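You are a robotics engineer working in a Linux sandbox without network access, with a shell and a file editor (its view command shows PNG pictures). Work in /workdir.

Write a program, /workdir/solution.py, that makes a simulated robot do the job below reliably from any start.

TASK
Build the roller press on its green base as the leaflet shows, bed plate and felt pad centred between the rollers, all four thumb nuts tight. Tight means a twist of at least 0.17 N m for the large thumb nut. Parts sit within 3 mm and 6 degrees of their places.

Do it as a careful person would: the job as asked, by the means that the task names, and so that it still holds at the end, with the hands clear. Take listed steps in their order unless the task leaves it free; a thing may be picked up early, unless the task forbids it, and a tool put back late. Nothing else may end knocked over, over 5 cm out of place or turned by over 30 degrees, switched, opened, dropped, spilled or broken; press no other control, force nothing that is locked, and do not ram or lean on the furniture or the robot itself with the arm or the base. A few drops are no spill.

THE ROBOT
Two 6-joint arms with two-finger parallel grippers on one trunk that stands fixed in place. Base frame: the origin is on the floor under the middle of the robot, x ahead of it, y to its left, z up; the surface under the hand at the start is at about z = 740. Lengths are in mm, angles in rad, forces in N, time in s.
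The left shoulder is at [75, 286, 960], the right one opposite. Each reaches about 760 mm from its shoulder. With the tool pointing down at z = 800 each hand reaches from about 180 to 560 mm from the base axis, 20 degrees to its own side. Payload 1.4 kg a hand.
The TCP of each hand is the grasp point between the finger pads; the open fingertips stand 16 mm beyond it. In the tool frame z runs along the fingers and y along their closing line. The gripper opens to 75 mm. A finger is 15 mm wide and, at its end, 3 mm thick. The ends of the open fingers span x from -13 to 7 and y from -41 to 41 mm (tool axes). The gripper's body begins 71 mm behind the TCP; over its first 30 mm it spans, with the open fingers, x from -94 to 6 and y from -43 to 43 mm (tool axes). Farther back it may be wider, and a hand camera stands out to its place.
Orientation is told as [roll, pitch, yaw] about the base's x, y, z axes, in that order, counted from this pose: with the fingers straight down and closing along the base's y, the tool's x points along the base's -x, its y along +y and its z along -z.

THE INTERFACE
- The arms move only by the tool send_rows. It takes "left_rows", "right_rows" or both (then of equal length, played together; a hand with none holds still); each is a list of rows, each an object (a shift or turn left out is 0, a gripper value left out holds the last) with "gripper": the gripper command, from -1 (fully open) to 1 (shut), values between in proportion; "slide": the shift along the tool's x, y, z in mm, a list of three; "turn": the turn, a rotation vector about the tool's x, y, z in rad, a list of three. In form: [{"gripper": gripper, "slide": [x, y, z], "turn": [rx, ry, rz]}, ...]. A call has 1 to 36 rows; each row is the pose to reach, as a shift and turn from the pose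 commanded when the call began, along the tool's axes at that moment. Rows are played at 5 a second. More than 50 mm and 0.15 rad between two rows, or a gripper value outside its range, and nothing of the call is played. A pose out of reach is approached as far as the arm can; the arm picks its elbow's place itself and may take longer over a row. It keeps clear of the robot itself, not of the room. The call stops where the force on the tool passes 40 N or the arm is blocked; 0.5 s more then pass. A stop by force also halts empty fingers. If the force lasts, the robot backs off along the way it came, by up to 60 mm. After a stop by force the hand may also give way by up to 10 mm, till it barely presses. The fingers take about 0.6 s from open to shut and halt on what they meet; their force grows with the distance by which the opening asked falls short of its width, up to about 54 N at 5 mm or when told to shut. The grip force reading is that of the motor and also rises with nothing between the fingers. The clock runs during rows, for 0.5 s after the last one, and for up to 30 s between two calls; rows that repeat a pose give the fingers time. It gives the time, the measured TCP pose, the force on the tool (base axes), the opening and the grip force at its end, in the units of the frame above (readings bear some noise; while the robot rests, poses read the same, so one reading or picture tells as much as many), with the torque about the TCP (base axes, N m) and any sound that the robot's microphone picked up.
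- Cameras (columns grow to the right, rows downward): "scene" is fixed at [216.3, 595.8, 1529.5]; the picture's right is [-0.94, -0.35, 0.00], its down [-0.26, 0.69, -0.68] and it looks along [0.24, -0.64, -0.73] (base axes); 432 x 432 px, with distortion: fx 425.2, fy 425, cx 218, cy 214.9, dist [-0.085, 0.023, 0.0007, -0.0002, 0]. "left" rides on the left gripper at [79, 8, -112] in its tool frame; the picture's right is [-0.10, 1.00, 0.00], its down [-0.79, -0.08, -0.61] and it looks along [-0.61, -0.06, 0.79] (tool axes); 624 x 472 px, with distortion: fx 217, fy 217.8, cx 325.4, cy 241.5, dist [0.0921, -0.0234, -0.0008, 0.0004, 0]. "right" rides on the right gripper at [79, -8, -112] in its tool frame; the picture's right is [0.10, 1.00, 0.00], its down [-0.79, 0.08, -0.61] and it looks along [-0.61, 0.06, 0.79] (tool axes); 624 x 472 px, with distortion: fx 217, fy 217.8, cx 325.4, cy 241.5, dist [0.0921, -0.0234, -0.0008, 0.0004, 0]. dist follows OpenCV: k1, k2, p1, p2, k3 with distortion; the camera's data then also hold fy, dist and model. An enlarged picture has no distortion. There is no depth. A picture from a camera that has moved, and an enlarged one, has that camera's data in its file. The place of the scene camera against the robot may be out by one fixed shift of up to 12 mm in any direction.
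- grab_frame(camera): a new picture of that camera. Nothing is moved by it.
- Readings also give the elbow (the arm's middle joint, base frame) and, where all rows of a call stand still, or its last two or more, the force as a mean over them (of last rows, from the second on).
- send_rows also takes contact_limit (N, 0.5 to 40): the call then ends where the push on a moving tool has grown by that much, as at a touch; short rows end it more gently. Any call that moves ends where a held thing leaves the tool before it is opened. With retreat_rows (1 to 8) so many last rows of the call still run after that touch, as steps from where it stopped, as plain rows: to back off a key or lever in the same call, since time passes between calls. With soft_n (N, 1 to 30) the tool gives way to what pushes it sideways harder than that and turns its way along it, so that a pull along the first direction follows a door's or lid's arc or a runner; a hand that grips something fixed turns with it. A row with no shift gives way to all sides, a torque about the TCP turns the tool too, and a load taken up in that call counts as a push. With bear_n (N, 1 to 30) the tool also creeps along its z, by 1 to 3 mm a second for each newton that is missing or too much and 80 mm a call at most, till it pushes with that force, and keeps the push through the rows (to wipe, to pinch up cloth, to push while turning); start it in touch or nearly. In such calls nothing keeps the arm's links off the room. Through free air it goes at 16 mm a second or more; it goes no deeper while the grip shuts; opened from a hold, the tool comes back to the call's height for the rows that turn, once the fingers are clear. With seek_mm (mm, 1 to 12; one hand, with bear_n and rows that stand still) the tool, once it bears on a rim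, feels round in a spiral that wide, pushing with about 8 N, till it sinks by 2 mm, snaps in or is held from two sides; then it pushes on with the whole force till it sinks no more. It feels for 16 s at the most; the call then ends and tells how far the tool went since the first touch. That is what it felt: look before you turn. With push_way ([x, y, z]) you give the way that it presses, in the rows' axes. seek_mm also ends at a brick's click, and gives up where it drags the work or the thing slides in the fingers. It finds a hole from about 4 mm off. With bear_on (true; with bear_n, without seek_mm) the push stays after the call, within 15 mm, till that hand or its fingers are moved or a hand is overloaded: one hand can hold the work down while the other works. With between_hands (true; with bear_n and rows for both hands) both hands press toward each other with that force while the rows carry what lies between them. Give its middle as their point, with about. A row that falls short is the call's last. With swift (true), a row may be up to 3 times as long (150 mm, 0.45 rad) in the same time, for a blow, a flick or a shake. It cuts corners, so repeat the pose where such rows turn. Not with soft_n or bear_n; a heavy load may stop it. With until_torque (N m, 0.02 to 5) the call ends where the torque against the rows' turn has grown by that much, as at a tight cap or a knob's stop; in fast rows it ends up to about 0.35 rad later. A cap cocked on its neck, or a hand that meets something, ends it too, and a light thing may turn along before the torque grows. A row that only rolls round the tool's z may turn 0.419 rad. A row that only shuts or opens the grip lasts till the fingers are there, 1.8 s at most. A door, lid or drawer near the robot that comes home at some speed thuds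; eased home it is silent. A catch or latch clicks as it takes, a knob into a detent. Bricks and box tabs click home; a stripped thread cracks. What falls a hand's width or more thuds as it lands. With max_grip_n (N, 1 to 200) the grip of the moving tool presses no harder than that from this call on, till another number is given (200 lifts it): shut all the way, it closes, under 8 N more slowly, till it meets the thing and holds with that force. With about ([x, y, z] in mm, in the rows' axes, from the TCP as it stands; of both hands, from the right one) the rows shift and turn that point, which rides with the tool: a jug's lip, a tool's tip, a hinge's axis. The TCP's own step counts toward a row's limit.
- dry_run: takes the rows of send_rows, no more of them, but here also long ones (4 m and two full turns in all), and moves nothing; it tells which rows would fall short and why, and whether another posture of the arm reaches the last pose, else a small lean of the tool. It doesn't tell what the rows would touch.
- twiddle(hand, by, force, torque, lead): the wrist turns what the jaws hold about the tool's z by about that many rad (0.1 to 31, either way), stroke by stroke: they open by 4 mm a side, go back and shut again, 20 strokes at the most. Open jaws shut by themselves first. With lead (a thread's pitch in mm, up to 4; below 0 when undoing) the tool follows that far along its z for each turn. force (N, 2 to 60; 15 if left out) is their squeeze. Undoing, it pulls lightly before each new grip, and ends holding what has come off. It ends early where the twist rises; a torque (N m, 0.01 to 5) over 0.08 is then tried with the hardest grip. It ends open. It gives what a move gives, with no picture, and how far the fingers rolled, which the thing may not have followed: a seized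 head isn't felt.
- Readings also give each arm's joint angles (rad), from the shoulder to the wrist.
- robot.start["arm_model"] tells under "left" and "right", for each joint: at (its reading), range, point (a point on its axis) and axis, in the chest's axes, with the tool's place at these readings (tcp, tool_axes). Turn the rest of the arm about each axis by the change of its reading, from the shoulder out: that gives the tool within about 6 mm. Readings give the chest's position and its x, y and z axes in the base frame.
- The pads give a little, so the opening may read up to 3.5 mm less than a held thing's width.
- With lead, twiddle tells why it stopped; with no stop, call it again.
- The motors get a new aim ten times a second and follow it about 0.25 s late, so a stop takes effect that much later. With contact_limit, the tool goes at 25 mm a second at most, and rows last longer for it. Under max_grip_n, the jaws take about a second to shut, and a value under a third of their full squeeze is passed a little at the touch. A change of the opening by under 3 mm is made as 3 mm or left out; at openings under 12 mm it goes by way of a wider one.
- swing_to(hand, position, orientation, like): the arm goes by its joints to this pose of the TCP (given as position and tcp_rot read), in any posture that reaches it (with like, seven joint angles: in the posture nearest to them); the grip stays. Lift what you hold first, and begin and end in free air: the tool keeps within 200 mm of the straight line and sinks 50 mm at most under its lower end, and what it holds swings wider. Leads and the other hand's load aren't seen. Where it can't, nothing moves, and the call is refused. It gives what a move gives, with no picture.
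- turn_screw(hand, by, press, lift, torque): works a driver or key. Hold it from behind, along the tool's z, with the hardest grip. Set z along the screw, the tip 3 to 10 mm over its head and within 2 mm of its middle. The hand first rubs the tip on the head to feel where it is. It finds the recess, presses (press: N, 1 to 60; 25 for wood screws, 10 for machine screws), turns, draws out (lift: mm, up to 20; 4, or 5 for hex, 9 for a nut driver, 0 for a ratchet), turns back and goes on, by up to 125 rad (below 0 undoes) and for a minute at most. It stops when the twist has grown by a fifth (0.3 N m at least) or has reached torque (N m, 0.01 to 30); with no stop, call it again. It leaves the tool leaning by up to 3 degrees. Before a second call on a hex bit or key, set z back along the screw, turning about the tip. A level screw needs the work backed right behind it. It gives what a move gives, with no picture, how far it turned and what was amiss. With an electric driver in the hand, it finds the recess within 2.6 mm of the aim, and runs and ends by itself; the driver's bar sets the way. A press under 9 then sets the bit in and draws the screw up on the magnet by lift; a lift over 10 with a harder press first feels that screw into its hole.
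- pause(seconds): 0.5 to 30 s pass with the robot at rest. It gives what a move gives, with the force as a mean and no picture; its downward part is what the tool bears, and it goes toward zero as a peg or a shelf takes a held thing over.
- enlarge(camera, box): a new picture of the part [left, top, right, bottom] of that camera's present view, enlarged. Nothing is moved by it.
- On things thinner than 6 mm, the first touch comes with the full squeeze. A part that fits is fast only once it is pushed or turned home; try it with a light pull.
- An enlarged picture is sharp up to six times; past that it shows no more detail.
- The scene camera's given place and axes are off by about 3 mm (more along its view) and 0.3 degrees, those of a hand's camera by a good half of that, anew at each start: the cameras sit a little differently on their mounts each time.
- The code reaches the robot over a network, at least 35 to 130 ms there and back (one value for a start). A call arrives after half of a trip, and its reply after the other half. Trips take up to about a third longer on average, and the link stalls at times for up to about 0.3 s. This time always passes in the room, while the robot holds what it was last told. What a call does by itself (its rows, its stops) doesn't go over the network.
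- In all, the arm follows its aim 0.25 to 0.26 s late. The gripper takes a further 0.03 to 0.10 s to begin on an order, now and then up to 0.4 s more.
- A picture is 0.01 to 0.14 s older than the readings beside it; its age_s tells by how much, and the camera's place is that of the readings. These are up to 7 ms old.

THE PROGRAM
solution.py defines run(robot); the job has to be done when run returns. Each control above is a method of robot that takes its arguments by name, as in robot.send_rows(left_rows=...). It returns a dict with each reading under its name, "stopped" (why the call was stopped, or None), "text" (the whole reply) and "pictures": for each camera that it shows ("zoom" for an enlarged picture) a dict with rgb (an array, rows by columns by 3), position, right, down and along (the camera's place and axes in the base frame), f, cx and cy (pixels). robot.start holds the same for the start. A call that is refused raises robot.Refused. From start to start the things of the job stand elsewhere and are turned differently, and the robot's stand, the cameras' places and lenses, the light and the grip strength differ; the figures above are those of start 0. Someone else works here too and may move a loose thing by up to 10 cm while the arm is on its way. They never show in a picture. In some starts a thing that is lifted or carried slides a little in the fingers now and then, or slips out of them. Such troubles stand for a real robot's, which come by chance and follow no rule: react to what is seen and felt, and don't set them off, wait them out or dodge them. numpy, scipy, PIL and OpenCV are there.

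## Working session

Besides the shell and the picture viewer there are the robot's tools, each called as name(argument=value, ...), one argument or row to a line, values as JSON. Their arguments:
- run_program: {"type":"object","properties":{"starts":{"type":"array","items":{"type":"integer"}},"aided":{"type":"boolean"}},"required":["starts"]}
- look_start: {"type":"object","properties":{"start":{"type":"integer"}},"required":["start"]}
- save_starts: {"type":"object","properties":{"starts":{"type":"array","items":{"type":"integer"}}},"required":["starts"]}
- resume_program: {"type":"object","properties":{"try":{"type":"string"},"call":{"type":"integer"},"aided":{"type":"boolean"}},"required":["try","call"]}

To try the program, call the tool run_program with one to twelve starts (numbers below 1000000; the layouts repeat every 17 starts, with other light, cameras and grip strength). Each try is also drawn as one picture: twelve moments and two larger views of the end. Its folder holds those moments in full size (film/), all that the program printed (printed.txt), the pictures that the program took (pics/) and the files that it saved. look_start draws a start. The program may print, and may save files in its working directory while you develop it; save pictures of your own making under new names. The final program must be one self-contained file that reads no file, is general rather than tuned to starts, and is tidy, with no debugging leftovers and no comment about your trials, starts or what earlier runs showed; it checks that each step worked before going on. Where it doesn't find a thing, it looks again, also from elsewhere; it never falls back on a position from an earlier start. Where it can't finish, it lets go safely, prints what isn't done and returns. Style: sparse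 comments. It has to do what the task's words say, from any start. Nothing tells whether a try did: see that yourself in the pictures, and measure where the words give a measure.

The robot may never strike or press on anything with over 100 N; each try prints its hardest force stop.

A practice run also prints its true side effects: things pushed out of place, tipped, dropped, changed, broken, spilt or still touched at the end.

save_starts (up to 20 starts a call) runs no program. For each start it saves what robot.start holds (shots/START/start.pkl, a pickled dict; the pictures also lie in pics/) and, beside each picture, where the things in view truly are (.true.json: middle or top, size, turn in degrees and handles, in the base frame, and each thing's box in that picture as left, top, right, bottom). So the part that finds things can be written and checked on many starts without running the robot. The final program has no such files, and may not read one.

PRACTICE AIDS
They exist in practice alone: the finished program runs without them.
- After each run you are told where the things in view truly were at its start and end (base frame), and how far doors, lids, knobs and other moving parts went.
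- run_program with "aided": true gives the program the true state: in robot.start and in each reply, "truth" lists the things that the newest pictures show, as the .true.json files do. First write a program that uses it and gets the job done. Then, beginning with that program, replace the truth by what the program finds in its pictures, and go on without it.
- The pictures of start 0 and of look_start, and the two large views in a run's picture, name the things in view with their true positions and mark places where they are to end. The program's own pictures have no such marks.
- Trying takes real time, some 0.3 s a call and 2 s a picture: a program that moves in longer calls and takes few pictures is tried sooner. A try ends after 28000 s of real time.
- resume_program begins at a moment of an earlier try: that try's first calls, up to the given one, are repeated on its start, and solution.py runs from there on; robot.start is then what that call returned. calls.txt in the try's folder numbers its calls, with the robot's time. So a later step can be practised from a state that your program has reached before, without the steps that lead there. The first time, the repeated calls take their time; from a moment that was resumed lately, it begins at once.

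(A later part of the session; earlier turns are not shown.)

```bash
cd /workdir; cat src/e_arm.py src/f_planner.py
```

```text
# ---------------------------------------------------------------- the arms

# Faults of an arm: joint offsets, sag, play, the camera's seat and the foot's seat.
FAULTS = np.array([[0] * 6, [0, .6e-3, .8e-3, 5e-3, 11e-3, 0], [-3e-3, -1.2e-3, -.5e-3, -.5e-3, -1.5e-3, -1.1e-3],
                   [0] * 6, [0, 0, 0, 0, -.013, 0]])
FAULT_DOUBT = np.array([[.06] * 6, [1e-5, 1e-3, 1e-3, 3e-3, 5e-3, 1e-5], [1e-3] * 6,
                        [2, 2, 2, .005, .005, .005], [1, 1, 10, .008, .008, .002]])


LAG, BIAS = np.array([5, 20, 15, 12, 13.5, 10]) / 1000, np.array([0, 0, -2, -2, 0, 0]) / 1000
STICKING = np.array([3, 3, 3, 2, 2, 2]) / 1000
STIFFNESS = np.array([80, 80, 80, 11, 11, 10.])
SHELF = Shape().box([-200, -435, 765], [168, 435, 868])
OWN_POINTS = np.vstack([np.linspace(a, b, 4) for y in (62, -62) for a, b in (
    ((0, 0.65 * y, 15), (-94, y, -60)), ((0, 0.65 * y, 15), (7, y, -60)), ((7, 0.7 * y, -92), (-94, 0.7 * y, -92)),
    ((20, 0, -124), (98, 0.2 * y, -108)), ((20, 0, -124), (98, 0.2 * y, -134)))])


def picture_pose(picture):
    u, _, v = np.linalg.svd(np.array([picture[k] for k in ('right', 'down', 'along')]).T)
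    return frame(u @ v, picture['position'])


def enlarged(robot, camera, pose, points=None, margin=8, most=6):
    """A picture that holds these points."""
    lens = robot.start['pictures'][camera]
    size = np.array(lens['rgb'].shape[1::-1])
    middle, half = size / 2, size / 2
    if points is not None:
        C = carry(inv(pose), points)
        xy = C[:, :2] / np.maximum(C[:, 2:], 10)
        r2 = np.minimum((xy * xy).sum(1, keepdims=True), 3)
        bent = xy * (1 + lens['dist'][0] * r2 + lens['dist'][1] * r2 * r2)
        uv = np.clip(bent * lens['f'] + [lens['cx'], lens['cy']], 0, size)
        half = size / 2 * np.clip(((np.ptp(uv, axis=0) + 2 * margin) / size).max(), 1 / most, 1)
        middle = np.clip((uv.min(0) + uv.max(0)) / 2, half, size - half)
    return robot.enlarge(camera=camera, box=np.r_[middle - half, middle + half].round().astype(int).tolist())['pictures']['zoom']


def scene_view(robot, points=None):
    picture = enlarged(robot, 'scene', picture_pose(robot.start['pictures']['scene']), points)
    return View(picture, picture_pose(picture))


class Arm:
    def __init__(self, robot, name):
        self.robot, self.name, self.side = robot, name, 1 if name == 'left' else -1
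        points = np.array(robot.start['arm_model'][name]['point']) + robot.start['chest position']
        self.foot = shift(points[0, X], points[0, Y], points[1, Z])
        self.faults, self.way, self.aim = FAULTS.copy(), np.zeros(6), None
        self.load, self.unsure, self.held = 0., True, None
        self.note(robot.start)
        self.mount = inv(self.read_pose()) @ picture_pose(robot.start['pictures'][name])
        self.aim = self.q

    def get(self, key):
        return self.reply[f'{self.name}_{key}']

    def read_pose(self):
        return frame(Rotation.from_euler('xyz', self.get('tcp_rot')).as_matrix(), self.get('position')) @ DOWN

    def note(self, reply):
        self.reply = reply
        self.q, self.width = joints(inv(self.foot) @ self.read_pose()), self.get('gripper_width')
        if self.aim is not None:
            self.way = np.tanh((self.aim - self.q) / 0.003)

    def tool(self, q=None, way=None, faults=None):
        """Where the tool truly is at these readings."""
        q, way = (self.q, self.way) if q is None else (q, 0 if way is None else way)
        f = self.faults if faults is None else faults
        true = q + f[..., 0, :] + f[..., 1, :] * own_weight(q) + f[..., 2, :] * way
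        return self.foot @ to_pose(f[..., 4, :]) @ chain(true)[6]

    def camera(self, q=None, way=None, faults=None):
        f = self.faults if faults is None else faults
        return self.tool(q, way, f) @ to_pose(f[..., 3, :]) @ self.mount

    def solve(self, T, sag=True):
        """The readings at which the tool truly has this pose."""
        q = joints(inv(self.foot @ to_pose(self.faults[4])) @ T)
        stretched = q[..., 2] < 0.26
        q = q - self.faults[0] - (self.faults[1] * own_weight(q) if sag else 0)
        q[..., 2] = np.where(stretched, 0, q[..., 2])
        return q

    def parked(self):
        return self.solve(shift(270, 440 * self.side, 1010) @ turn(Z, 0.5 * self.side) @ turn(Y, -0.3) @ DOWN)

    def room(self, q):
        """How far these postures stay from the robot's own shelf and upper arm."""
        F = chain(q)
        P = carry(F[6], OWN_POINTS)
        upper = carry(inv(F[1]), P)
        upper[..., Z] -= np.clip(upper[..., Z], -70, 264)
        return np.minimum(SHELF.distance(P + self.foot[:3, 3]), norm(upper, axis=-1) - 45).min(-1)

    def allows(self, q, margin=0.05):
        ok = slack(q) > margin
        ok[ok] = self.room(q[ok]) > 100 * margin
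        return ok

    def play(self, aims, grip=None, **options):
        return perform({self: aims}, grip, **options)

    def swing(self, q):
        T = self.foot @ chain(q)[6]
        reply = self.robot.swing_to(hand=self.name, position=T[:3, 3].tolist(),
                                    orientation=Rotation.from_matrix((T @ DOWN)[:3, :3]).as_euler('xyz').tolist())
        self.aim, self.unsure = q, False
        self.note(reply)

    def droop(self, q):
        """What the aims must have beyond the readings to carry the load."""
        F, at = chain(q), self.held.pose[:3, 3] if self.held else np.zeros(3)
        return BIAS + 9.81e-3 * self.load * jacobian(F, carry(F[6], at))[..., Z, :] / STIFFNESS

    def glide(self, path, step=38, hold=2, lead=True, **options):
        """Follows a path of readings, starting and ending gently; the aims lead by the joints' friction."""
        path = np.vstack([self.q, path])
        fine = np.vstack([np.linspace(a, b, 9)[:-1] for a, b in zip(path, path[1:])] + [path[-1]])
        T = chain(fine)[6]
        d = to_vector(inv(T[:-1]) @ T[1:])
        run = np.r_[0, np.cumsum(np.maximum(norm(d[:, :3], axis=1), norm(d[:, 3:], axis=1) * 290) / step + 1e-9)]
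        n = int(np.ceil(run[-1] + 1.2))
        pace = np.minimum(1, np.minimum(0.5 + 0.5 * np.arange(n), 0.3 + 0.4 * np.arange(n)[::-1]))
        while pace.sum() < run[-1]:
            pace = np.insert(pace, n // 2, 1)
        at = np.cumsum(pace) / pace.sum() * run[-1]
        aims, last, way = [], self.q, np.zeros(6)
        for q in np.array([np.interp(at, run, c) for c in fine.T]).T:
            moves = np.abs(q - last) > 0.0015
            way, last = np.where(moves, np.sign(q - last), way), np.where(moves, q, last)
            aims.append(q + lead * LAG * way + self.droop(q))
        return self.play(aims + [aims[-1]] * hold, **options)

    def line(self, T, start=None, **options):
        start = self.tool() if start is None else start
        return self.glide(self.solve(between(start, T, np.linspace(0, 1, 5)[1:])), **options)

    def ease(self):
        """Aims at which no joint is about to move."""
        return self.q + self.droop(self.q)

    def nudge(self, change):
        """Moves some joints by small angles and leaves the others at ease."""
        way, strain = np.sign(change), self.aim - self.ease()
        lag = np.where(way * strain > 0.5 * LAG, np.abs(strain), LAG)
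        return self.play([self.ease() + change + way * lag] * 2)

    def align(self, goal, point, slop, tries=6):
        """Brings the tool to a pose in small steps. slop: what may remain, at a point of the tool, in the room's axes."""
        subsets = np.array(list(itertools.product((0, 1), repeat=6)))
        for k in range(tries + 1):
            T = self.tool()
            miss = np.r_[carry(goal, point) - carry(T, point), to_vector(goal @ inv(T))[3:]] / slop
            note('  align', (miss * slop * [1, 1, 1, 1000, 1000, 1000]).round(1), '%.1f' % norm(miss), ((self.aim - self.ease()) * 1000).round())
            if norm(miss) < 1.4 or k == tries:
                return norm(miss)
            J = jacobian(chain(self.q + self.faults[0]), carry(inv(self.foot) @ T, point)) / np.array(slop)[:, None]
            A = J * subsets[:, None]
            steps = (np.linalg.pinv(A, 1e-6) @ miss) * subsets
            steps = np.where(np.abs(steps) < 0.0015, 0, steps)
            left = ((miss - steps @ J.T) ** 2).sum(1) + (steps != 0) @ ((J * STICKING) ** 2).sum(0)
            left[~steps.any(1)] = NEVER
            note('     step', (steps[left.argmin()] * 1000).round(1))
            self.nudge(steps[left.argmin()])

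    def route(self, goal, bench, width=None):
        """A path of readings to the goal that keeps the hand and what it holds well clear."""
        rng = np.random.default_rng(0)
        ends, width = np.array([self.q, goal]), max(self.width, width or 0)

        def gaps(T):
            gap = bench.clearance(T, width)
            if self.held:
                P = carry(T @ self.held.pose, self.held.kind.cloud[::4, :3])
                gap = np.min([gap, (P[..., Z] - bench.ground(P)).min(1)]
                             + [t.kind.shape.distance(carry(inv(t.pose), P)).min(1) for t in bench.things
                                if norm(P[:, 0] - t.pose[:3, 3], axis=1).min() < t.kind.radius + 2 * self.held.kind.radius + 30], 0)
            return gap

        least = gaps(self.tool(ends)) - 2
        for k in range(120):
            lift = rng.uniform(0, min(0.7, 0.06 * k), (2, 1))
            vias = ends + lift * ([0, -0.8, -0.2, 0.5, 0, 0] + rng.normal(0, 0.35, (2, 6)))
            vias = np.clip(vias + rng.uniform(0, 0.4, (2, 1)) * (ends[::-1] - ends), LOW + 0.06, HIGH - 0.06)
            path = np.vstack([ends[0], vias, ends[1]])
            q = np.vstack([np.linspace(a, b, int(np.abs(b - a).max() / 0.05) + 2) for a, b in zip(path, path[1:])])
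            T = self.tool(q)
            away = norm(T[:, None, :3, 3] - T[[0, -1], :3, 3], axis=2)
            if self.allows(q[1:], 0.01).all() and (gaps(T) >= np.minimum(26, (least + 0.25 * away).min(1))).all():
                return path[1:]
        raise Trouble(f'no free way for the {self.name} arm')

    def look(self, points=None, margin=8, most=6):
        picture = enlarged(self.robot, self.name, self.camera(), points, margin, most)
        self.q = joints(inv(self.foot) @ picture_pose(picture) @ inv(self.mount))
        return View(picture, self.camera(), [(hand_shape(self.width), self.tool(), 1.5)])

    def vantages(self, point, bench, distance, slant=0.7):
        """Postures in which the camera has a free sight of a point, the nearest and steepest first."""
        rng, n = np.random.default_rng(0), 6000
        spot = turn(Y, rng.uniform(-.35, .35, n)) @ turn(X, rng.uniform(.4, .55, n))
        lean = rng.uniform(0, slant, n)
        eye = (shift(*point) @ turn(Z, rng.uniform(-PI, PI, n)) @ turn(Y, lean) @ shift(0, 0, distance * rng.uniform(.9, 1.1, n))
               @ turn(X, PI) @ turn(Z, rng.uniform(-PI, PI, n)))
        T = eye @ inv(spot) @ inv(self.mount)
        q = self.solve(T)
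        good = np.flatnonzero(self.allows(q, 0.15) & (T[:, Z, Z] < -0.4) & (q[:, 2] > 1))
        good = good[np.argsort(2 * lean[good] + np.abs(q[good] - self.q).max(1))][:200]
        return q[good[bench.clearance(T[good], 75) > 28]]


def perform(aims, grip=None, **options):
    """Sends the arms' joint aims as rows. Tells whether they were all played."""
    path = np.array([np.vstack([arm.aim, q]) for arm, q in aims.items()])
    T = chain(path)[6]
    d = to_vector(inv(T[:, :-1]) @ T[:, 1:])
    size = np.maximum(norm(d[..., :3], axis=2) / 47, norm(d[..., 3:], axis=2) / 0.142).max(0)
    parts = (size / (3 if options.get('swift') else 1) + 1).astype(int)
    aims = {arm: np.vstack([np.linspace(a, b, n + 1)[1:] for a, b, n in zip(q, q[1:], parts)])
            for arm, q in zip(aims, path)}
    for i in range(0, parts.sum(), 36):
        for arm, q in aims.items():
            rows = [{'slide': v[:3].tolist(), 'turn': v[3:].tolist()}
                    for v in to_vector(inv(chain(arm.aim)[6]) @ chain(q[i:i + 36])[6])]
            if grip is not None:
                rows[0]['gripper'] = float(np.clip(1 - grip / 37.5, -1, 1))
            options[arm.name + '_rows'] = rows
        reply = arm.robot.send_rows(**options)
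        short = any('out of reach' in key for key in reply)
        for arm, q in aims.items():
            arm.aim = q[i + len(rows) - 1]
            arm.note(reply)
            if reply['stopped'] or short:
                arm.aim, arm.unsure = arm.q, arm.unsure or short
        if reply['stopped'] or short:
            print('STOPPED', reply['stopped'], short and reply['text'])
            return False
    return True


def calibrate(arms, base, sights):
    """Fits the arms' faults and the base's place to the sights of the base. Gives the base's pose."""
    def misses(z):
        place = base @ shift(10 * z[:, 0], 10 * z[:, 1], 0) @ turn(Z, 0.05 * z[:, 2])
        out = [z]
        for k, arm in enumerate(arms):
            mine = [s[1:] for s in sights if s[0] is arm]
            if mine:
                q, way, seen, weight = (np.array(c) for c in zip(*mine))
                faults = FAULTS + FAULT_DOUBT * z[:, None, 3 + 30 * k:33 + 30 * k].reshape(-1, 1, 5, 6)
                e = to_vector(inv(arm.camera(q, way, faults) @ seen) @ place[:, None])
                out.append((weight @ e[..., None]).reshape(len(z), -1))
        return np.hstack(out), place[0]

    z = np.concatenate([np.zeros(3)] + [((arm.faults - FAULTS) / FAULT_DOUBT).ravel() for arm in arms])
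    for k in range(7):
        r, place = misses(np.vstack([z, z + 1e-4 * np.eye(len(z))]))
        J, trust = (r[1:] - r[0]).T / 1e-4, np.ones(r.shape[1])
        if k > 2:
            trust[len(z):] = np.repeat(1 / (1 + (r[0, len(z):].reshape(-1, 6) ** 2).sum(1) / 40), 6)
        z = z - np.linalg.solve(J.T @ (J * trust[:, None]), J.T @ (trust * r[0]))
    for k, arm in enumerate(arms):
        arm.faults = FAULTS + FAULT_DOUBT * z[3 + 30 * k:33 + 30 * k].reshape(5, 6)
    return place, norm(r[0, len(z):].reshape(-1, 6), axis=1)


def sight(arm, view, fit):
    spread = inv(fit.info + 1e-4 * np.eye(6)) + np.diag(np.square([.25, .25, .25, .0012, .0012, .0012]))
    return arm, arm.q, arm.way, inv(view.pose) @ fit.pose, np.linalg.cholesky(inv(spread)).T


def calibration_poses(arm, base, count):
    """Postures that show the base and tell most about the arm's faults, in the order of a short tour."""
    rng, n = np.random.default_rng(0), 12000
    spot = turn(Y, rng.uniform(-.35, .35, n)) @ turn(X, rng.uniform(.5, .62, n))
    eye = (turn(Z, rng.uniform(-PI, PI, n)) @ turn(Y, rng.uniform(.15, .95, n)) @ shift(0, 0, rng.uniform(230, 340, n))
           @ turn(X, PI) @ turn(Z, rng.uniform(-PI, PI, n)))
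    T = shift(*carry(base, [0, 0, 50])) @ eye @ inv(spot) @ inv(arm.mount)
    q, corners = arm.solve(T), carry(T, HAND_CORNERS)
    q = q[arm.allows(q, 0.15) & (corners[..., Z].min(1) > BOARD + 170) & (corners[..., X].min(1) > 170)
          & (arm.side * corners[..., Y].min(1) > -130) & (T[:, 2, 2] < -0.5) & (q[:, 2] > 1.15)][:300]
    nudged = FAULTS + FAULT_DOUBT * np.vstack([np.zeros(30), 1e-3 * np.eye(30)]).reshape(-1, 1, 5, 6)
    C = arm.camera(q, 0, nudged)
    J = np.moveaxis(to_vector(inv(base) @ C[1:] @ inv(C[0]) @ base) / 1e-3 / [.4, .4, .4, .002, .002, .002], 0, -1)
    info, tour = np.eye(30), [arm.q]
    for _ in range(count):
        gain = np.linalg.slogdet(np.eye(6) + J @ inv(info) @ np.swapaxes(J, 1, 2))[1]
        best = (gain - 0.6 * np.abs(q - tour[-1]).max(1)).argmax()
        info = info + J[best].T @ J[best]
        tour.append(q[best])
        q, J = np.delete(q, best, 0), np.delete(J, best, 0)
    return tour[1:]


BASE_CORNERS = np.array([(x, y, 0) for x in (-105, 105) for y in (-58, 58)] + [(x, y, STUD_TOP) for x, y in STUDS])


# ---------------------------------------------------------------- planning

NEVER, HOVER, RELAY = 1e6, 45., 4.


def strain(arm, T):
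    """What it costs an arm to work with the tool at these poses."""
    q = arm.solve(T, sag=False)
    free = slack(q)
    return np.where(free > 0.08, 10 * np.maximum(1.1 - q[..., 2], 0) ** 2 + 5 * np.maximum(0.25 - free, 0)
                    + 1.5 * (1 + T[..., Z, Z]), NEVER)


def rises(kind, seat):
    """Heights above its seat that a part passes on its way down over the studs."""
    return np.linspace(0, STUD_TOP + 8 - seat[Z, 3] + kind.half[Z], 5)


def pinch_cost(gap):
    return np.where(gap > 1.5, np.maximum(8 - gap, 0) ** 2 / 12, NEVER)


class Stop:
    """A pose in which a part is taken or left, with the cost for each arm, twin of the part and grasp."""

    def __init__(self, arms, bench, part, pose, heights=(0, HOVER), drop=None, extra=0.):
        self.arms, self.bench, self.part, self.pose, self.drop = arms, bench, part, pose, drop
        self.heights, kind = np.union1d(heights, [8]), part.kind
        R = pose @ kind.twins
        self.twins, self.grasps = np.nonzero(R[:, Z, :3] @ kind.grasps[:, :3, Z].T < -0.45)
        self.tools = R[self.twins] @ kind.grasps[self.grasps]
        self.widths = kind.widths[self.grasps]
        self.costs = extra + np.array([np.maximum(strain(arm, self.tools), strain(arm, shift(0, 0, heights[-1]) @ self.tools))
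                                       for arm in arms])
        for width in np.unique(kind.widths):
            some = (self.costs.min(0) < NEVER) & (self.widths == width)
            self.costs[:, some] += pinch_cost(bench.headroom(self.tools[some], width + 6))
        self.openings = np.zeros(len(self.tools))

    def best(self):
        table = np.full((len(self.arms), len(self.part.kind.grasps)), NEVER)
        for row, cost in zip(table, self.costs):
            np.minimum.at(row, self.grasps, cost)
        return table.ravel()

    def choose(self, a, grasp):
        return np.where(self.grasps == grasp, self.costs[a], 2 * NEVER).argmin()

    def check(self, rest):
        """Adds what a close look shows to the choices that promise most, given what the rest of the way costs."""
        total = (self.costs + rest.reshape(len(self.arms), -1)[:, self.grasps]).min(0) + NEVER * (self.openings > 0)
        batch = np.argsort(total)[:min(40, np.sum(total < total.min() + 2))]
        others, own = [t for t in self.bench.things if t is not self.part], [Thing(self.part.kind, self.pose)]
        for width in np.unique(self.widths[batch]):
            some = batch[self.widths[batch] == width]
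            T = shift(0, 0, self.heights)[:, None] @ self.tools[some]

            def gap(opening, things):
                return clearance(T.reshape(-1, 4, 4), opening, things, 8).reshape(T.shape[:2]).min(0)

            if self.drop is None:
                openings = np.minimum(width + np.array([24, 11]), 75)
                costs = np.array([risk + pinch_cost(gap(w, others))
                                  + NEVER * ((gap(w, own) < 1) | (self.bench.headroom(T[0], w) < 6.5))
                                  for w, risk in zip(openings, (0, 0.7))])
            else:
                openings = np.minimum([width + 6], 75)
                costs = pinch_cost(np.minimum(gap(openings[0], others) + 2, gap(width, others)))[None]
            self.openings[some] = openings[costs.argmin(0)]
            for cost, arm in zip(self.costs, self.arms):
                cost[some] += costs.min(0) + NEVER * ~arm.allows(arm.solve(T, sag=False)).all(0)


def cheapest(start, goals, relays, risks):
    """The cheapest chain of up to four moves, each as (arm, stop, choice, next stop, choice), and its cost."""
    stops, first = [start] + goals + relays, 1 + len(goals)
    table, risks = np.array([s.best() for s in stops]), np.tile(risks, len(start.arms))
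    while True:
        togo, levels = np.r_[NEVER, np.zeros(len(goals)), np.full(len(relays), NEVER)], []
        for _ in range(4 if relays else 1):
            leave = table + togo[:, None]
            total = table + leave.min(0) + risks
            levels.append((total.argmin(1), leave.argmin(0), leave.min(0)))
            togo = np.r_[NEVER, np.zeros(len(goals)), total.min(1)[first:] + RELAY]
        cost, at, moves, sure = total[0].min(), 0, [], True
        if cost >= NEVER:
            return NEVER, []
        for choice, target, onward in levels[::-1]:
            a, grasp = divmod(choice[at], len(start.part.kind.grasps))
            move, to = [start.arms[a]], target[choice[at]]
            for k, rest in ((at, onward + risks), (to, table[at] + risks)):
                move += [stops[k], stops[k].choose(a, grasp)]
                if not stops[k].openings[move[-1]]:
                    stops[k].check(rest)
                    table[k], sure = stops[k].best(), False
            moves.append(move)
            at = to
            if at < first:
                break
        if sure:
            return cost, moves


def free_spots(bench, part, count=14, avoid=()):
    """Places on the board with the most room round them, spread over the arms' common reach."""
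    P = np.array([(x, y, BOARD + 5) for x in range(250, 520, 15) for y in range(-330, 331, 15)], float)
    room = np.min([bench.inward(P) + 25] + [t.kind.shape.distance(carry(inv(t.pose), P))
                                            for t in list(bench.things) + list(avoid) if t is not part], 0)
    worth = np.where(room > min(part.kind.radius, 45) + 14, np.minimum(room, part.kind.radius + 45) - 0.05 * np.abs(P[:, Y])
                     - 0.05 * np.abs(P[:, X] - 370), -NEVER)
    spots = []
    while len(spots) < count and worth.max() > -NEVER:
        spots.append(P[worth.argmax()] - [0, 0, 5])
        worth[norm(P[:, :2] - spots[-1][:2], axis=1) < 55] = -NEVER
    return spots


def resting_stops(arms, bench, part, rests, avoid=()):
    kind, stops = part.kind, []
    for spot, rest in itertools.product(free_spots(bench, part, avoid=avoid), rests):
        upright = kind.half @ np.abs(rest[Z, :3])
        for yaw in np.arange(6) * PI / 6 if kind not in (SPACER, NUT) else [0]:
            pose = shift(*spot) @ turn(Z, yaw) @ rest
            P = carry(pose, kind.cloud[::3, :3])
            gap = min(t.kind.shape.distance(carry(inv(t.pose), P)).min() for t in list(bench.things) + list(avoid) if t is not part)
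            if gap > 12 and bench.inward(P).min() > 6:
                stops.append(Stop(arms, bench, part, pose, extra=1.0 * (upright > 20)))
    return stops


def seat_stops(arms, bench, part, base, seat):
    kind = part.kind
    return [Stop(arms, bench, part, shift(0, 0, drop) @ base @ seat, rises(kind, shift(0, 0, drop) @ seat), drop, 0.25 * drop)
            for drop in ((0,) if kind is NUT else (0, 3, 6, 10))]


def plan(arms, bench, part, goals, good=6.):
    """Moves that bring a part to one of the goals, by way of other places or the other hand if need be."""
    kind = part.kind
    start = Stop(arms, bench, part, part.pose)
    cost, moves = cheapest(start, goals, [], kind.risks)
    if cost > good:
        rests = kind.rests[:1] if abs(part.pose[Z, Z]) > 0.9 or kind not in (BLACK, BRASS, RED) else kind.rests
        cost, moves = cheapest(start, goals, resting_stops(arms, bench, part, rests), kind.risks)
    return cost, moves
```

```bash
cd /workdir; cat src/g_finding.py src/h_builder.py
```

```text
# ---------------------------------------------------------------- finding things

def grid(z, step):
    """Points all over the part of the table that the arms can reach."""
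    x, y = np.meshgrid(np.arange(170, 760, step), np.arange(-560, 700, step), indexing='ij')
    return np.stack([x, y, np.full(x.shape, z)], -1).astype(float)


def box_corners(middle, half):
    return np.asarray(middle) + np.array(list(itertools.product((1, -1), repeat=3))) * half


def spot_base(look):
    """Finds the base by its green; look gives a view that holds some points."""
    P = grid(BOARD + 20, 5)
    rgb = look(None).colours(P) + 8
    green = np.log(rgb[..., 1] / rgb[..., 0])
    green = np.nan_to_num(np.clip(green - np.nanpercentile(green, 75) - 0.15, 0, 0.3))
    middle = P.reshape(-1, 3)[cv2.GaussianBlur(green, (0, 0), 9).argmax()]
    view = look(box_corners(middle + [0, 0, 30], [150, 150, 60]))
    poses = shift(middle[X], middle[Y], BOARD) @ turn(Z, np.arange(30) * PI / 30)
    fits = [Fit([view], BASE.shape, T, [30, 30, 15, .05, .05, .2]) for T in search(view, BASE.shape, poses, 50, keep=5)]
    fit = max(fits, key=lambda f: f.score, default=None)
    if fit and fit.score > 0.5:
        show(view, BASE, fit, (), 'spot')
        return shift(*fit.pose[:2, 3], BOARD) @ turn(Z, heading(fit.pose))


def wood_colour(views, base):
    ring = carry(base, [(x, y, 0) for x in range(-130, 131, 6) for y in range(-82, 83, 6) if abs(x) > 115 or abs(y) > 68])
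    return np.nanmedian(np.hstack([v.colours(ring[None], [(BASE.shape, base, 2)]) for v in views])[0], 0)


def wood_votes(view, base):
    """For each point of the table: how much this view says that the board is there, and how much it says at all."""
    P = grid(BOARD, 3)
    wooden = likeness(view.tints(view.colours(P, [(BASE.shape, base, 3)])), np.array(WOOD))
    weight = np.isfinite(wooden) * ((view.eye[Z] - BOARD) * 300 / ((P - view.eye) ** 2).sum(-1)) ** 3
    return np.array([np.nan_to_num(wooden) * weight, weight])


def board_outline(votes):
    lead = cv2.resize(votes[0] / (votes[1] + 1e-9), None, fx=3, fy=3)
    mask = cv2.morphologyEx((cv2.GaussianBlur(lead, (0, 0), 3) > 0.45).astype(np.uint8), cv2.MORPH_OPEN, np.ones((25, 25)))
    largest = max(cv2.findContours(mask, cv2.RETR_EXTERNAL, cv2.CHAIN_APPROX_SIMPLE)[0], key=cv2.contourArea)
    a, b, c, _ = cv2.boxPoints(cv2.minAreaRect(largest))[:, ::-1] + grid(0, 3)[0, 0, :2] - 1
    return shift(*(a + c) / 2, BOARD) @ turn(Z, np.arctan2(*(b - a)[::-1])), np.array([norm(b - a), norm(c - b)]) / 2


def blobs(view, bench, margin):
    """Patches that are neither board nor table nor a known thing: their points and tints, the likeliest first."""
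    P = grid(BOARD + 3, 3)
    tints = view.tints(view.colours(P, [(t.kind.shape, t.pose, 5) for t in bench.things]))
    inward, seen = bench.inward(P), np.isfinite(tints[..., 2])
    on, off = (norm(tints[..., :2] - back, axis=2) / width for back, width in (((0, 0), 0.12), ((-.19, -.26), 0.075)))
    light = np.clip(np.nan_to_num(tints[..., 2], nan=-0.2) * 50 + 200, 0, 255).astype(np.uint8)
    contrast = np.abs(light - cv2.medianBlur(light, 21).astype(float)) / 14
    odd = np.where(inward > 0, np.maximum(on, contrast * (inward > 8)), np.maximum(off, contrast * (inward < -8))) > 1
    odd &= seen & (inward > -margin) & (norm(P[..., :2] - view.eye[:2], axis=2) < 0.9 * (view.eye[Z] - BOARD))
    odd &= P[..., X] > P[inward > 0][:, X].min() - 55
    count, labels = cv2.connectedComponents((cv2.GaussianBlur(odd.astype(np.float32), (0, 0), 1.5) > 0.55).astype(np.uint8))
    found = [labels == k for k in range(1, count)]
    found = sorted((m for m in found if m.sum() >= 6), key=lambda m: -min(inward[m].mean(), 0) - 0.01 * min(m.sum(), 900))
    return [(P[m], tints[m]) for m in found]


def lying_ways(kind, spot, bench):
    """Poses in which a part may lie at a spot: flat, or leaning on the board's edge."""
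    inward, poses = bench.inward(spot), []
    uphill = unit(np.array([bench.inward(spot + e) - bench.inward(spot - e) for e in AXES]))
    for rest in kind.rests:
        alike = np.sum((rest @ kind.twins)[:, Z, :3] @ rest[Z, :3] > 0.999)
        radius = norm(carry(rest, kind.corners)[:, :2], axis=1).max()
        count = int(2 * PI / alike * radius / 5.5) + 1
        turned = turn(Z, np.arange(count) * 2 * PI / alike / count) @ rest
        poses += [(shift(*spot[:2], z) @ T, True) for z, may in ((BOARD, inward > -12), (TABLE, inward < 12)) if may for T in turned]
        for lean in (0.15, 0.3, 0.45) if abs(inward) < radius and rest[Z, 3] < 20 else ():
            for T in to_pose(np.r_[0, 0, 0, lean * np.cross(uphill, AXES[Z])]) @ turned:
                P = carry(T, kind.corners)
                if 7 < np.ptp(P @ uphill) * np.sin(lean) < 26:
                    poses.append((shift(*spot[:2], TABLE - P[:, Z].min()) @ T, False))
    return poses


def judge(view, kind, fit, others):
    """How well edges and colour bear out a fit, from 0 to 1."""
    tints = view.tints(view.colours(carry(fit.pose, kind.core)[None], others)[0])
    seen = np.isfinite(tints[:, 0])
    if seen.mean() < 0.7:
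        return 0.
    return fit.score * min(1, likeness(tints[seen], kind.colour).mean() / (0.3 if kind in (SPACER, NUT) else 0.55))


def settle(view, thing, bench, others=(), spreads=(5, 3, 2, 1.5, 1.2), starts=None):
    """Fits a thing that lies flat, or one that leans or is propped up, from a rough pose."""
    up = np.abs(thing.pose[Z, :3])
    doubt = np.r_[20 - 19 * up, 0.015 + 0.2 * up] if thing.flat else np.r_[20 - 14 * up, np.full(3, 0.15)]
    return max((Fit([view], thing.kind.shape, T, doubt, others, spreads, thing.pose) for T in starts or [thing.pose]),
               key=lambda f: f.score)


def recognise(view, kind, spot, reach, bench, others):
    """The best fit of a part near a spot, as a rating and a thing."""
    suits = likeness(view.tints(cv2.blur(view.rgb.astype(np.float32), (3, 3))), kind.colour)
    ways, best = lying_ways(kind, spot, bench), (0., None)
    lift = shift(0, 0, 6 * (kind in PROPPED))
    for flat in (True, False):
        poses = [lift @ T for T, level in ways if level == flat]
        for T in search(view, kind.shape, poses, reach, others, 5, kind.core, suits):
            thing = Thing(kind, T, flat and kind not in PROPPED)
            fit = settle(view, thing, bench, others)
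            thing.pose, P = fit.pose, carry(fit.pose, kind.cloud[:, :3])
            aloft = (P[:, Z] - kind.cloud[:, 3] - np.where(bench.inward(P) > 4, BOARD, TABLE)).min()
            propped = flat and bench.inward(fit.pose[:3, 3]) > -4
            rating = judge(view, kind, fit, others) - 0.04 * (not flat) - 0.05 * max(-3 - aloft, aloft - 3 - 10 * propped, 0)
            if rating > best[0]:
                best = rating, thing
    return best


def scan(wide, look, bench, wanted, margin=60):
    """Adds to the bench what a view shows of the wanted parts; look gives a close view of some points."""
    tried = []
    while wanted:
        fresh = [b for b in blobs(wide, bench, margin)
                 if not any(norm(b[0].mean(0) - p) < 8 for p in tried)]
        before = len(wanted)
        for P, tints in fresh:
            spot, extent = P.mean(0), 2 * norm(P - P.mean(0), axis=1).max() + 8
            kinds = [k for k in KINDS if k in wanted and 0.6 * k.half.max() * 2 < extent < 4 * k.half.max() + 100
                     and likeness(tints, k.colour).sum() * 9 > 0.1 * np.sort(2 * k.half)[::2].prod()]
            if any(norm(spot - t.pose[:3, 3]) < extent / 2 + t.kind.radius for t in bench.things[len(bench.things) - before + len(wanted):]):
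                continue
            tried.append(spot)
            if kinds:
                view = look(box_corners(spot, [max(k.radius for k in kinds) + 25] * 2 + [15]))
                others = blockers(view, bench.things)
                rating, thing = max((recognise(view, k, spot, np.clip(extent / 2 - k.half.max(), 4, 45) + 12, bench, others)
                                     for k in kinds), key=lambda r: r[0])
                note('  blob', spot[:2].round(), round(extent), [k.name[:7] for k in kinds], '%.2f' % rating, thing and thing.kind.name)
                if rating > 0.56:
                    thing.rating = rating
                    bench.things.append(thing)
                    wanted.remove(thing.kind)
        if len(wanted) == before:
            return


def blockers(view, things):
    return [(t.kind.shape, t.pose, 0.5) for t in things
            if view.inside(view.project(t.pose[:3, 3]), -1.5 * t.kind.radius * view.f / norm(t.pose[:3, 3] - view.eye))]


# ---------------------------------------------------------------- the work

def raised(T, height):
    return shift(0, 0, height) @ T


class Builder:
    def __init__(self, robot):
        self.robot, self.arms = robot, [Arm(robot, name) for name in ('left', 'right')]
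        self.base = Thing(BASE, shift(500, 50, BOARD) @ turn(Z, PI / 2))
        self.bench = Bench([self.base], self.base.pose, np.array([900., 900]))
        self.bench.clutter = 90

    def find_base(self):
        pose = spot_base(lambda points: scene_view(self.robot, points))
        for arm, y in itertools.product(self.arms, (0, 150, -150)):
            if pose is None:
                for q in arm.vantages([480, y + 80 * arm.side, BOARD], self.bench, 380)[:1]:
                    self.travel(arm, q)
                    pose = spot_base(arm.look)
        if pose is None:
            raise Trouble('the base is nowhere to be seen')
        self.base.pose = pose

    def calibrate(self):
        """Learns the faults of the arms from sights of the base."""
        sights = []
        for arm in self.arms:
            seen = 0
            for q in calibration_poses(arm, self.base.pose, 14):
                self.travel(arm, q, hold=3)
                view = arm.look(carry(self.base.pose, BASE_CORNERS), margin=40 if seen < 2 else 12)
                reach, roll, keep = ((0.22, 0.2, 6), (0.15, 0.2, 6), (0.15, 0.04, 3), (0.07, 0.04, 3))[min(seen, 3)]
                fit = max((Fit([view], BASE.shape, T) for T in sweep(view, BASE.shape, self.base.pose, reach * view.f, roll, keep=keep)),
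                          key=lambda f: f.score, default=None)
                if fit and fit.score > 0.62:
                    sights.append(sight(arm, view, fit))
                    self.base.pose, misses = calibrate(self.arms, self.base.pose, sights)
                    seen += 1
                note(' calib', arm.name, fit and '%.2f' % fit.score)
                if seen == 9:
                    break
            if seen < 6:
                raise Trouble(f'the {arm.name} camera does not make out the base')
        note(' misses', misses.round(1))

    def blockers(self, view, *but):
        return [(t.kind.shape, t.pose, 0.5) for t in self.bench.things
                if t not in but and view.inside(view.project(t.pose[:3, 3]), -t.kind.radius * view.f / 130)]

    def travel(self, arm, goal, grip=None, **options):
        for other in self.arms:
            if other is not arm and np.abs(other.q - other.parked()).max() > 0.15:
                self.drive(other, other.parked(), hold=0)
        self.drive(arm, goal, grip, **options)

    def drive(self, arm, goal, grip=None, **options):
        if arm.unsure:
            arm.swing(arm.ease())
        if not arm.glide(arm.route(goal, self.bench, grip), grip=grip, **options):
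            raise Trouble(f'the {arm.name} arm was stopped on its way')

    def go(self, arm, T, grip=None):
        self.travel(arm, np.clip(arm.solve(T), LOW + 0.04, HIGH - 0.04), grip)

    def refit(self, arm, thing, reach=9.):
        """Fits a thing that lies about where it was last seen."""
        kind = thing.kind
        view = arm.look(carry(thing.pose, kind.corners * (1 + reach / kind.half)), most=kind.zoom)
        others = self.blockers(view, thing)
        turns = [0] if kind in (SPACER, NUT) and abs(thing.pose[Z, Z]) > 0.9 else (0, 0.07, -0.07)
        starts = search(view, kind.shape, [shift(*thing.pose[:3, 3]) @ turn(Z, a) @ frame(thing.pose[:3, :3]) for a in turns],
                        reach, others, 2)
        up = np.abs(thing.pose[Z, :3])
        leans = abs(self.bench.inward(thing.pose[:3, 3])) < kind.radius
        doubt = np.r_[20 - 19 * up + 3 * leans, 0.015 + 0.2 * np.maximum(up, leans)]
        fit = max((Fit([view], kind.shape, T, doubt, others, (12, 8, 5, 3, 2, 1.5, 1.2), thing.pose) for T in starts + [thing.pose]),
                  key=lambda f: f.score)
        show(view, kind, fit, others, 'refit')
        note(' refit', kind.name, '%.2f' % fit.score, to_vector(inv(thing.pose) @ fit.pose))
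        return fit

    def inspect(self, arm):
        """Fits the held part where it sits in the fingers."""
        kind, T = arm.held.kind, arm.tool() @ arm.held.pose
        view = arm.look(carry(T, kind.corners * (1 + 5 / kind.half)), most=kind.zoom)
        T, across = arm.tool() @ arm.held.pose, np.abs(arm.held.pose[Y, :3])
        doubt = np.r_[2.5 - 1.5 * across, 0.012 + 0.06 * across]
        starts = search(view, kind.shape, [T], 5, keep=1) + [T]
        fit = max((Fit([view], kind.shape, U, doubt, guess=T) for U in starts), key=lambda f: f.score)
        show(view, kind, fit, (), 'held')
        note(' held', kind.name, '%.2f' % fit.score, to_vector(inv(T) @ fit.pose), arm.width)
        if fit.score > 0.45:
            arm.held.pose = inv(arm.tool()) @ fit.pose
        return fit.score

    def pick(self, arm, part, stop, choice):
        kind, opening, width = part.kind, stop.openings[choice], stop.widths[choice]
        grasp = kind.grasps[stop.grasps[choice]]
        part.pose = part.pose @ kind.twins[stop.twins[choice]]
        self.go(arm, raised(part.pose @ grasp, HOVER), opening)
        fit = self.refit(arm, part)
        if fit.score < 0.5:
            raise Trouble(f'the {kind.name} is not where it was')
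        part.pose = fit.pose
        T = part.pose @ grasp
        above = kind.half @ np.abs(part.pose[Z, :3]) + part.pose[Z, 3] - carry(T, hand_points(opening))[:, Z].min() + 4
        arm.glide(arm.solve(raised(T, np.array([HOVER - 10, above]))), step=20)
        tip = np.array([0, 0, 12.])
        arm.align(raised(T, above), tip, np.r_[np.full(2, np.clip((opening - width) / 8, 0.5, 1.5)), 3, .03, .03, .02])
        arm.line(T, step=12)
        arm.align(T, tip, [2, 2, 1.2, .04, .04, .04], 2)
        arm.play([arm.ease()], 0, max_grip_n=kind.squeeze)
        note(' gripped', arm.width, arm.get('gripper_force'), to_vector(inv(T) @ arm.tool()))
        if abs(arm.width - width + 0.5) > 3.5:
            arm.play([arm.ease()] * 3, opening)
            arm.line(raised(T, HOVER))
            raise Trouble(f'the fingers missed the {kind.name}')
        held = inv(grasp)
        held[[X, Z], 3] = (inv(arm.tool()) @ part.pose)[[X, Z], 3]
        arm.held, arm.load = Thing(kind, held), kind.mass
        self.bench.things.remove(part)
        arm.line(raised(arm.tool(), HOVER), step=20)
        note(' lifted', ((arm.aim - arm.ease()) * 1000).round(), arm.get('mean force'))
        self.inspect(arm)

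    def release(self, arm, part, opening, height):
        part.pose, arm.held, arm.load = arm.tool() @ arm.held.pose, None, 0.
        self.bench.things.append(part)
        T = arm.tool()
        arm.play([arm.ease()] * 3, opening)
        arm.line(raised(T, height), start=T, step=20)

    def put(self, arm, part, stop, choice):
        """Sets the held part down on the board."""
        T = stop.pose @ part.kind.twins[stop.twins[choice]] @ inv(arm.held.pose)
        self.go(arm, raised(T, HOVER))
        arm.line(T, step=12)
        arm.align(T, arm.held.pose[:3, 3], [5, 5, 1, .04, .04, .2], 2)
        self.release(arm, part, stop.openings[choice], HOVER)

    def sight_base(self, arm):
        """Where the base is, as this hand sees it from here."""
        B = self.base.pose
        view = arm.look(carry(B, BASE_CORNERS))
        others = self.blockers(view, self.base) + [(arm.held.kind.shape, arm.tool() @ arm.held.pose, 1.)] * bool(arm.held)
        fit = max((Fit([view], BASE.shape, T, [2, 2, 1.5, .005, .005, .008], others, guess=B)
                   for T in search(view, BASE.shape, [B], 7, others, 1) + [B]), key=lambda f: f.score)
        show(view, BASE, fit, others, 'base')
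        note(' base', '%.2f' % fit.score, to_vector(inv(B) @ fit.pose))
        return fit.pose if fit.score > 0.5 else B

    def mount(self, arm, part, stop, choice):
        kind = part.kind
        seat = inv(self.base.pose) @ raised(stop.pose, -stop.drop) @ kind.twins[stop.twins[choice]]
        entry = {DRIVE: 20, PLAIN: 21, PLATE: 6, FELT: 3}.get(kind, STUD_TOP + kind.half[Z] - seat[Z, 3])
        top = STUD_TOP + kind.half[Z] - seat[Z, 3]
        bottom = np.r_[0, 0, -kind.half[Z]] @ seat[:3, :3]

        def tool(height):
            return raised(B @ seat, height) @ inv(arm.held.pose)

        B = self.base.pose
        self.go(arm, tool(top + 22))
        arm.line(tool(top + 4), step=12)
        self.inspect(arm)
        B = self.sight_base(arm)
        point = carry(arm.held.pose, bottom)
        slop = [.4, .4, 1.5, .015, .015, 0.5 if kind in (SPACER, NUT) else .01]
        if entry < top:
            arm.align(tool(top + 4), point, np.multiply(slop, 2), 2)
            arm.line(tool(max(entry, stop.drop) + 3), step=12)
        arm.align(tool(max(entry, stop.drop) + 3), point, slop)

        def height():
            return (inv(B) @ arm.tool() @ arm.held.pose)[Z, 3] - seat[Z, 3]

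        check(self, arm, part, 'aligned')
        if entry > stop.drop + 6:
            arm.nudge(np.array([0, (height() - entry + 5) / 450, 0, 0, 0, 0]))
            note(' entered', height() - entry, to_vector(inv(B @ seat) @ arm.tool() @ arm.held.pose))
        if kind is NUT:
            return
        arm.glide(arm.solve(tool(np.linspace(height(), stop.drop, 5)[1:])), step=12)
        note(' seated', height(), to_vector(inv(B @ seat) @ arm.tool() @ arm.held.pose), ((arm.aim - arm.ease()) * 1000).round())
        self.release(arm, part, stop.openings[choice], top + 15)
        part.pose = self.base.pose @ seat
        check(self, arm, part, 'released')
```

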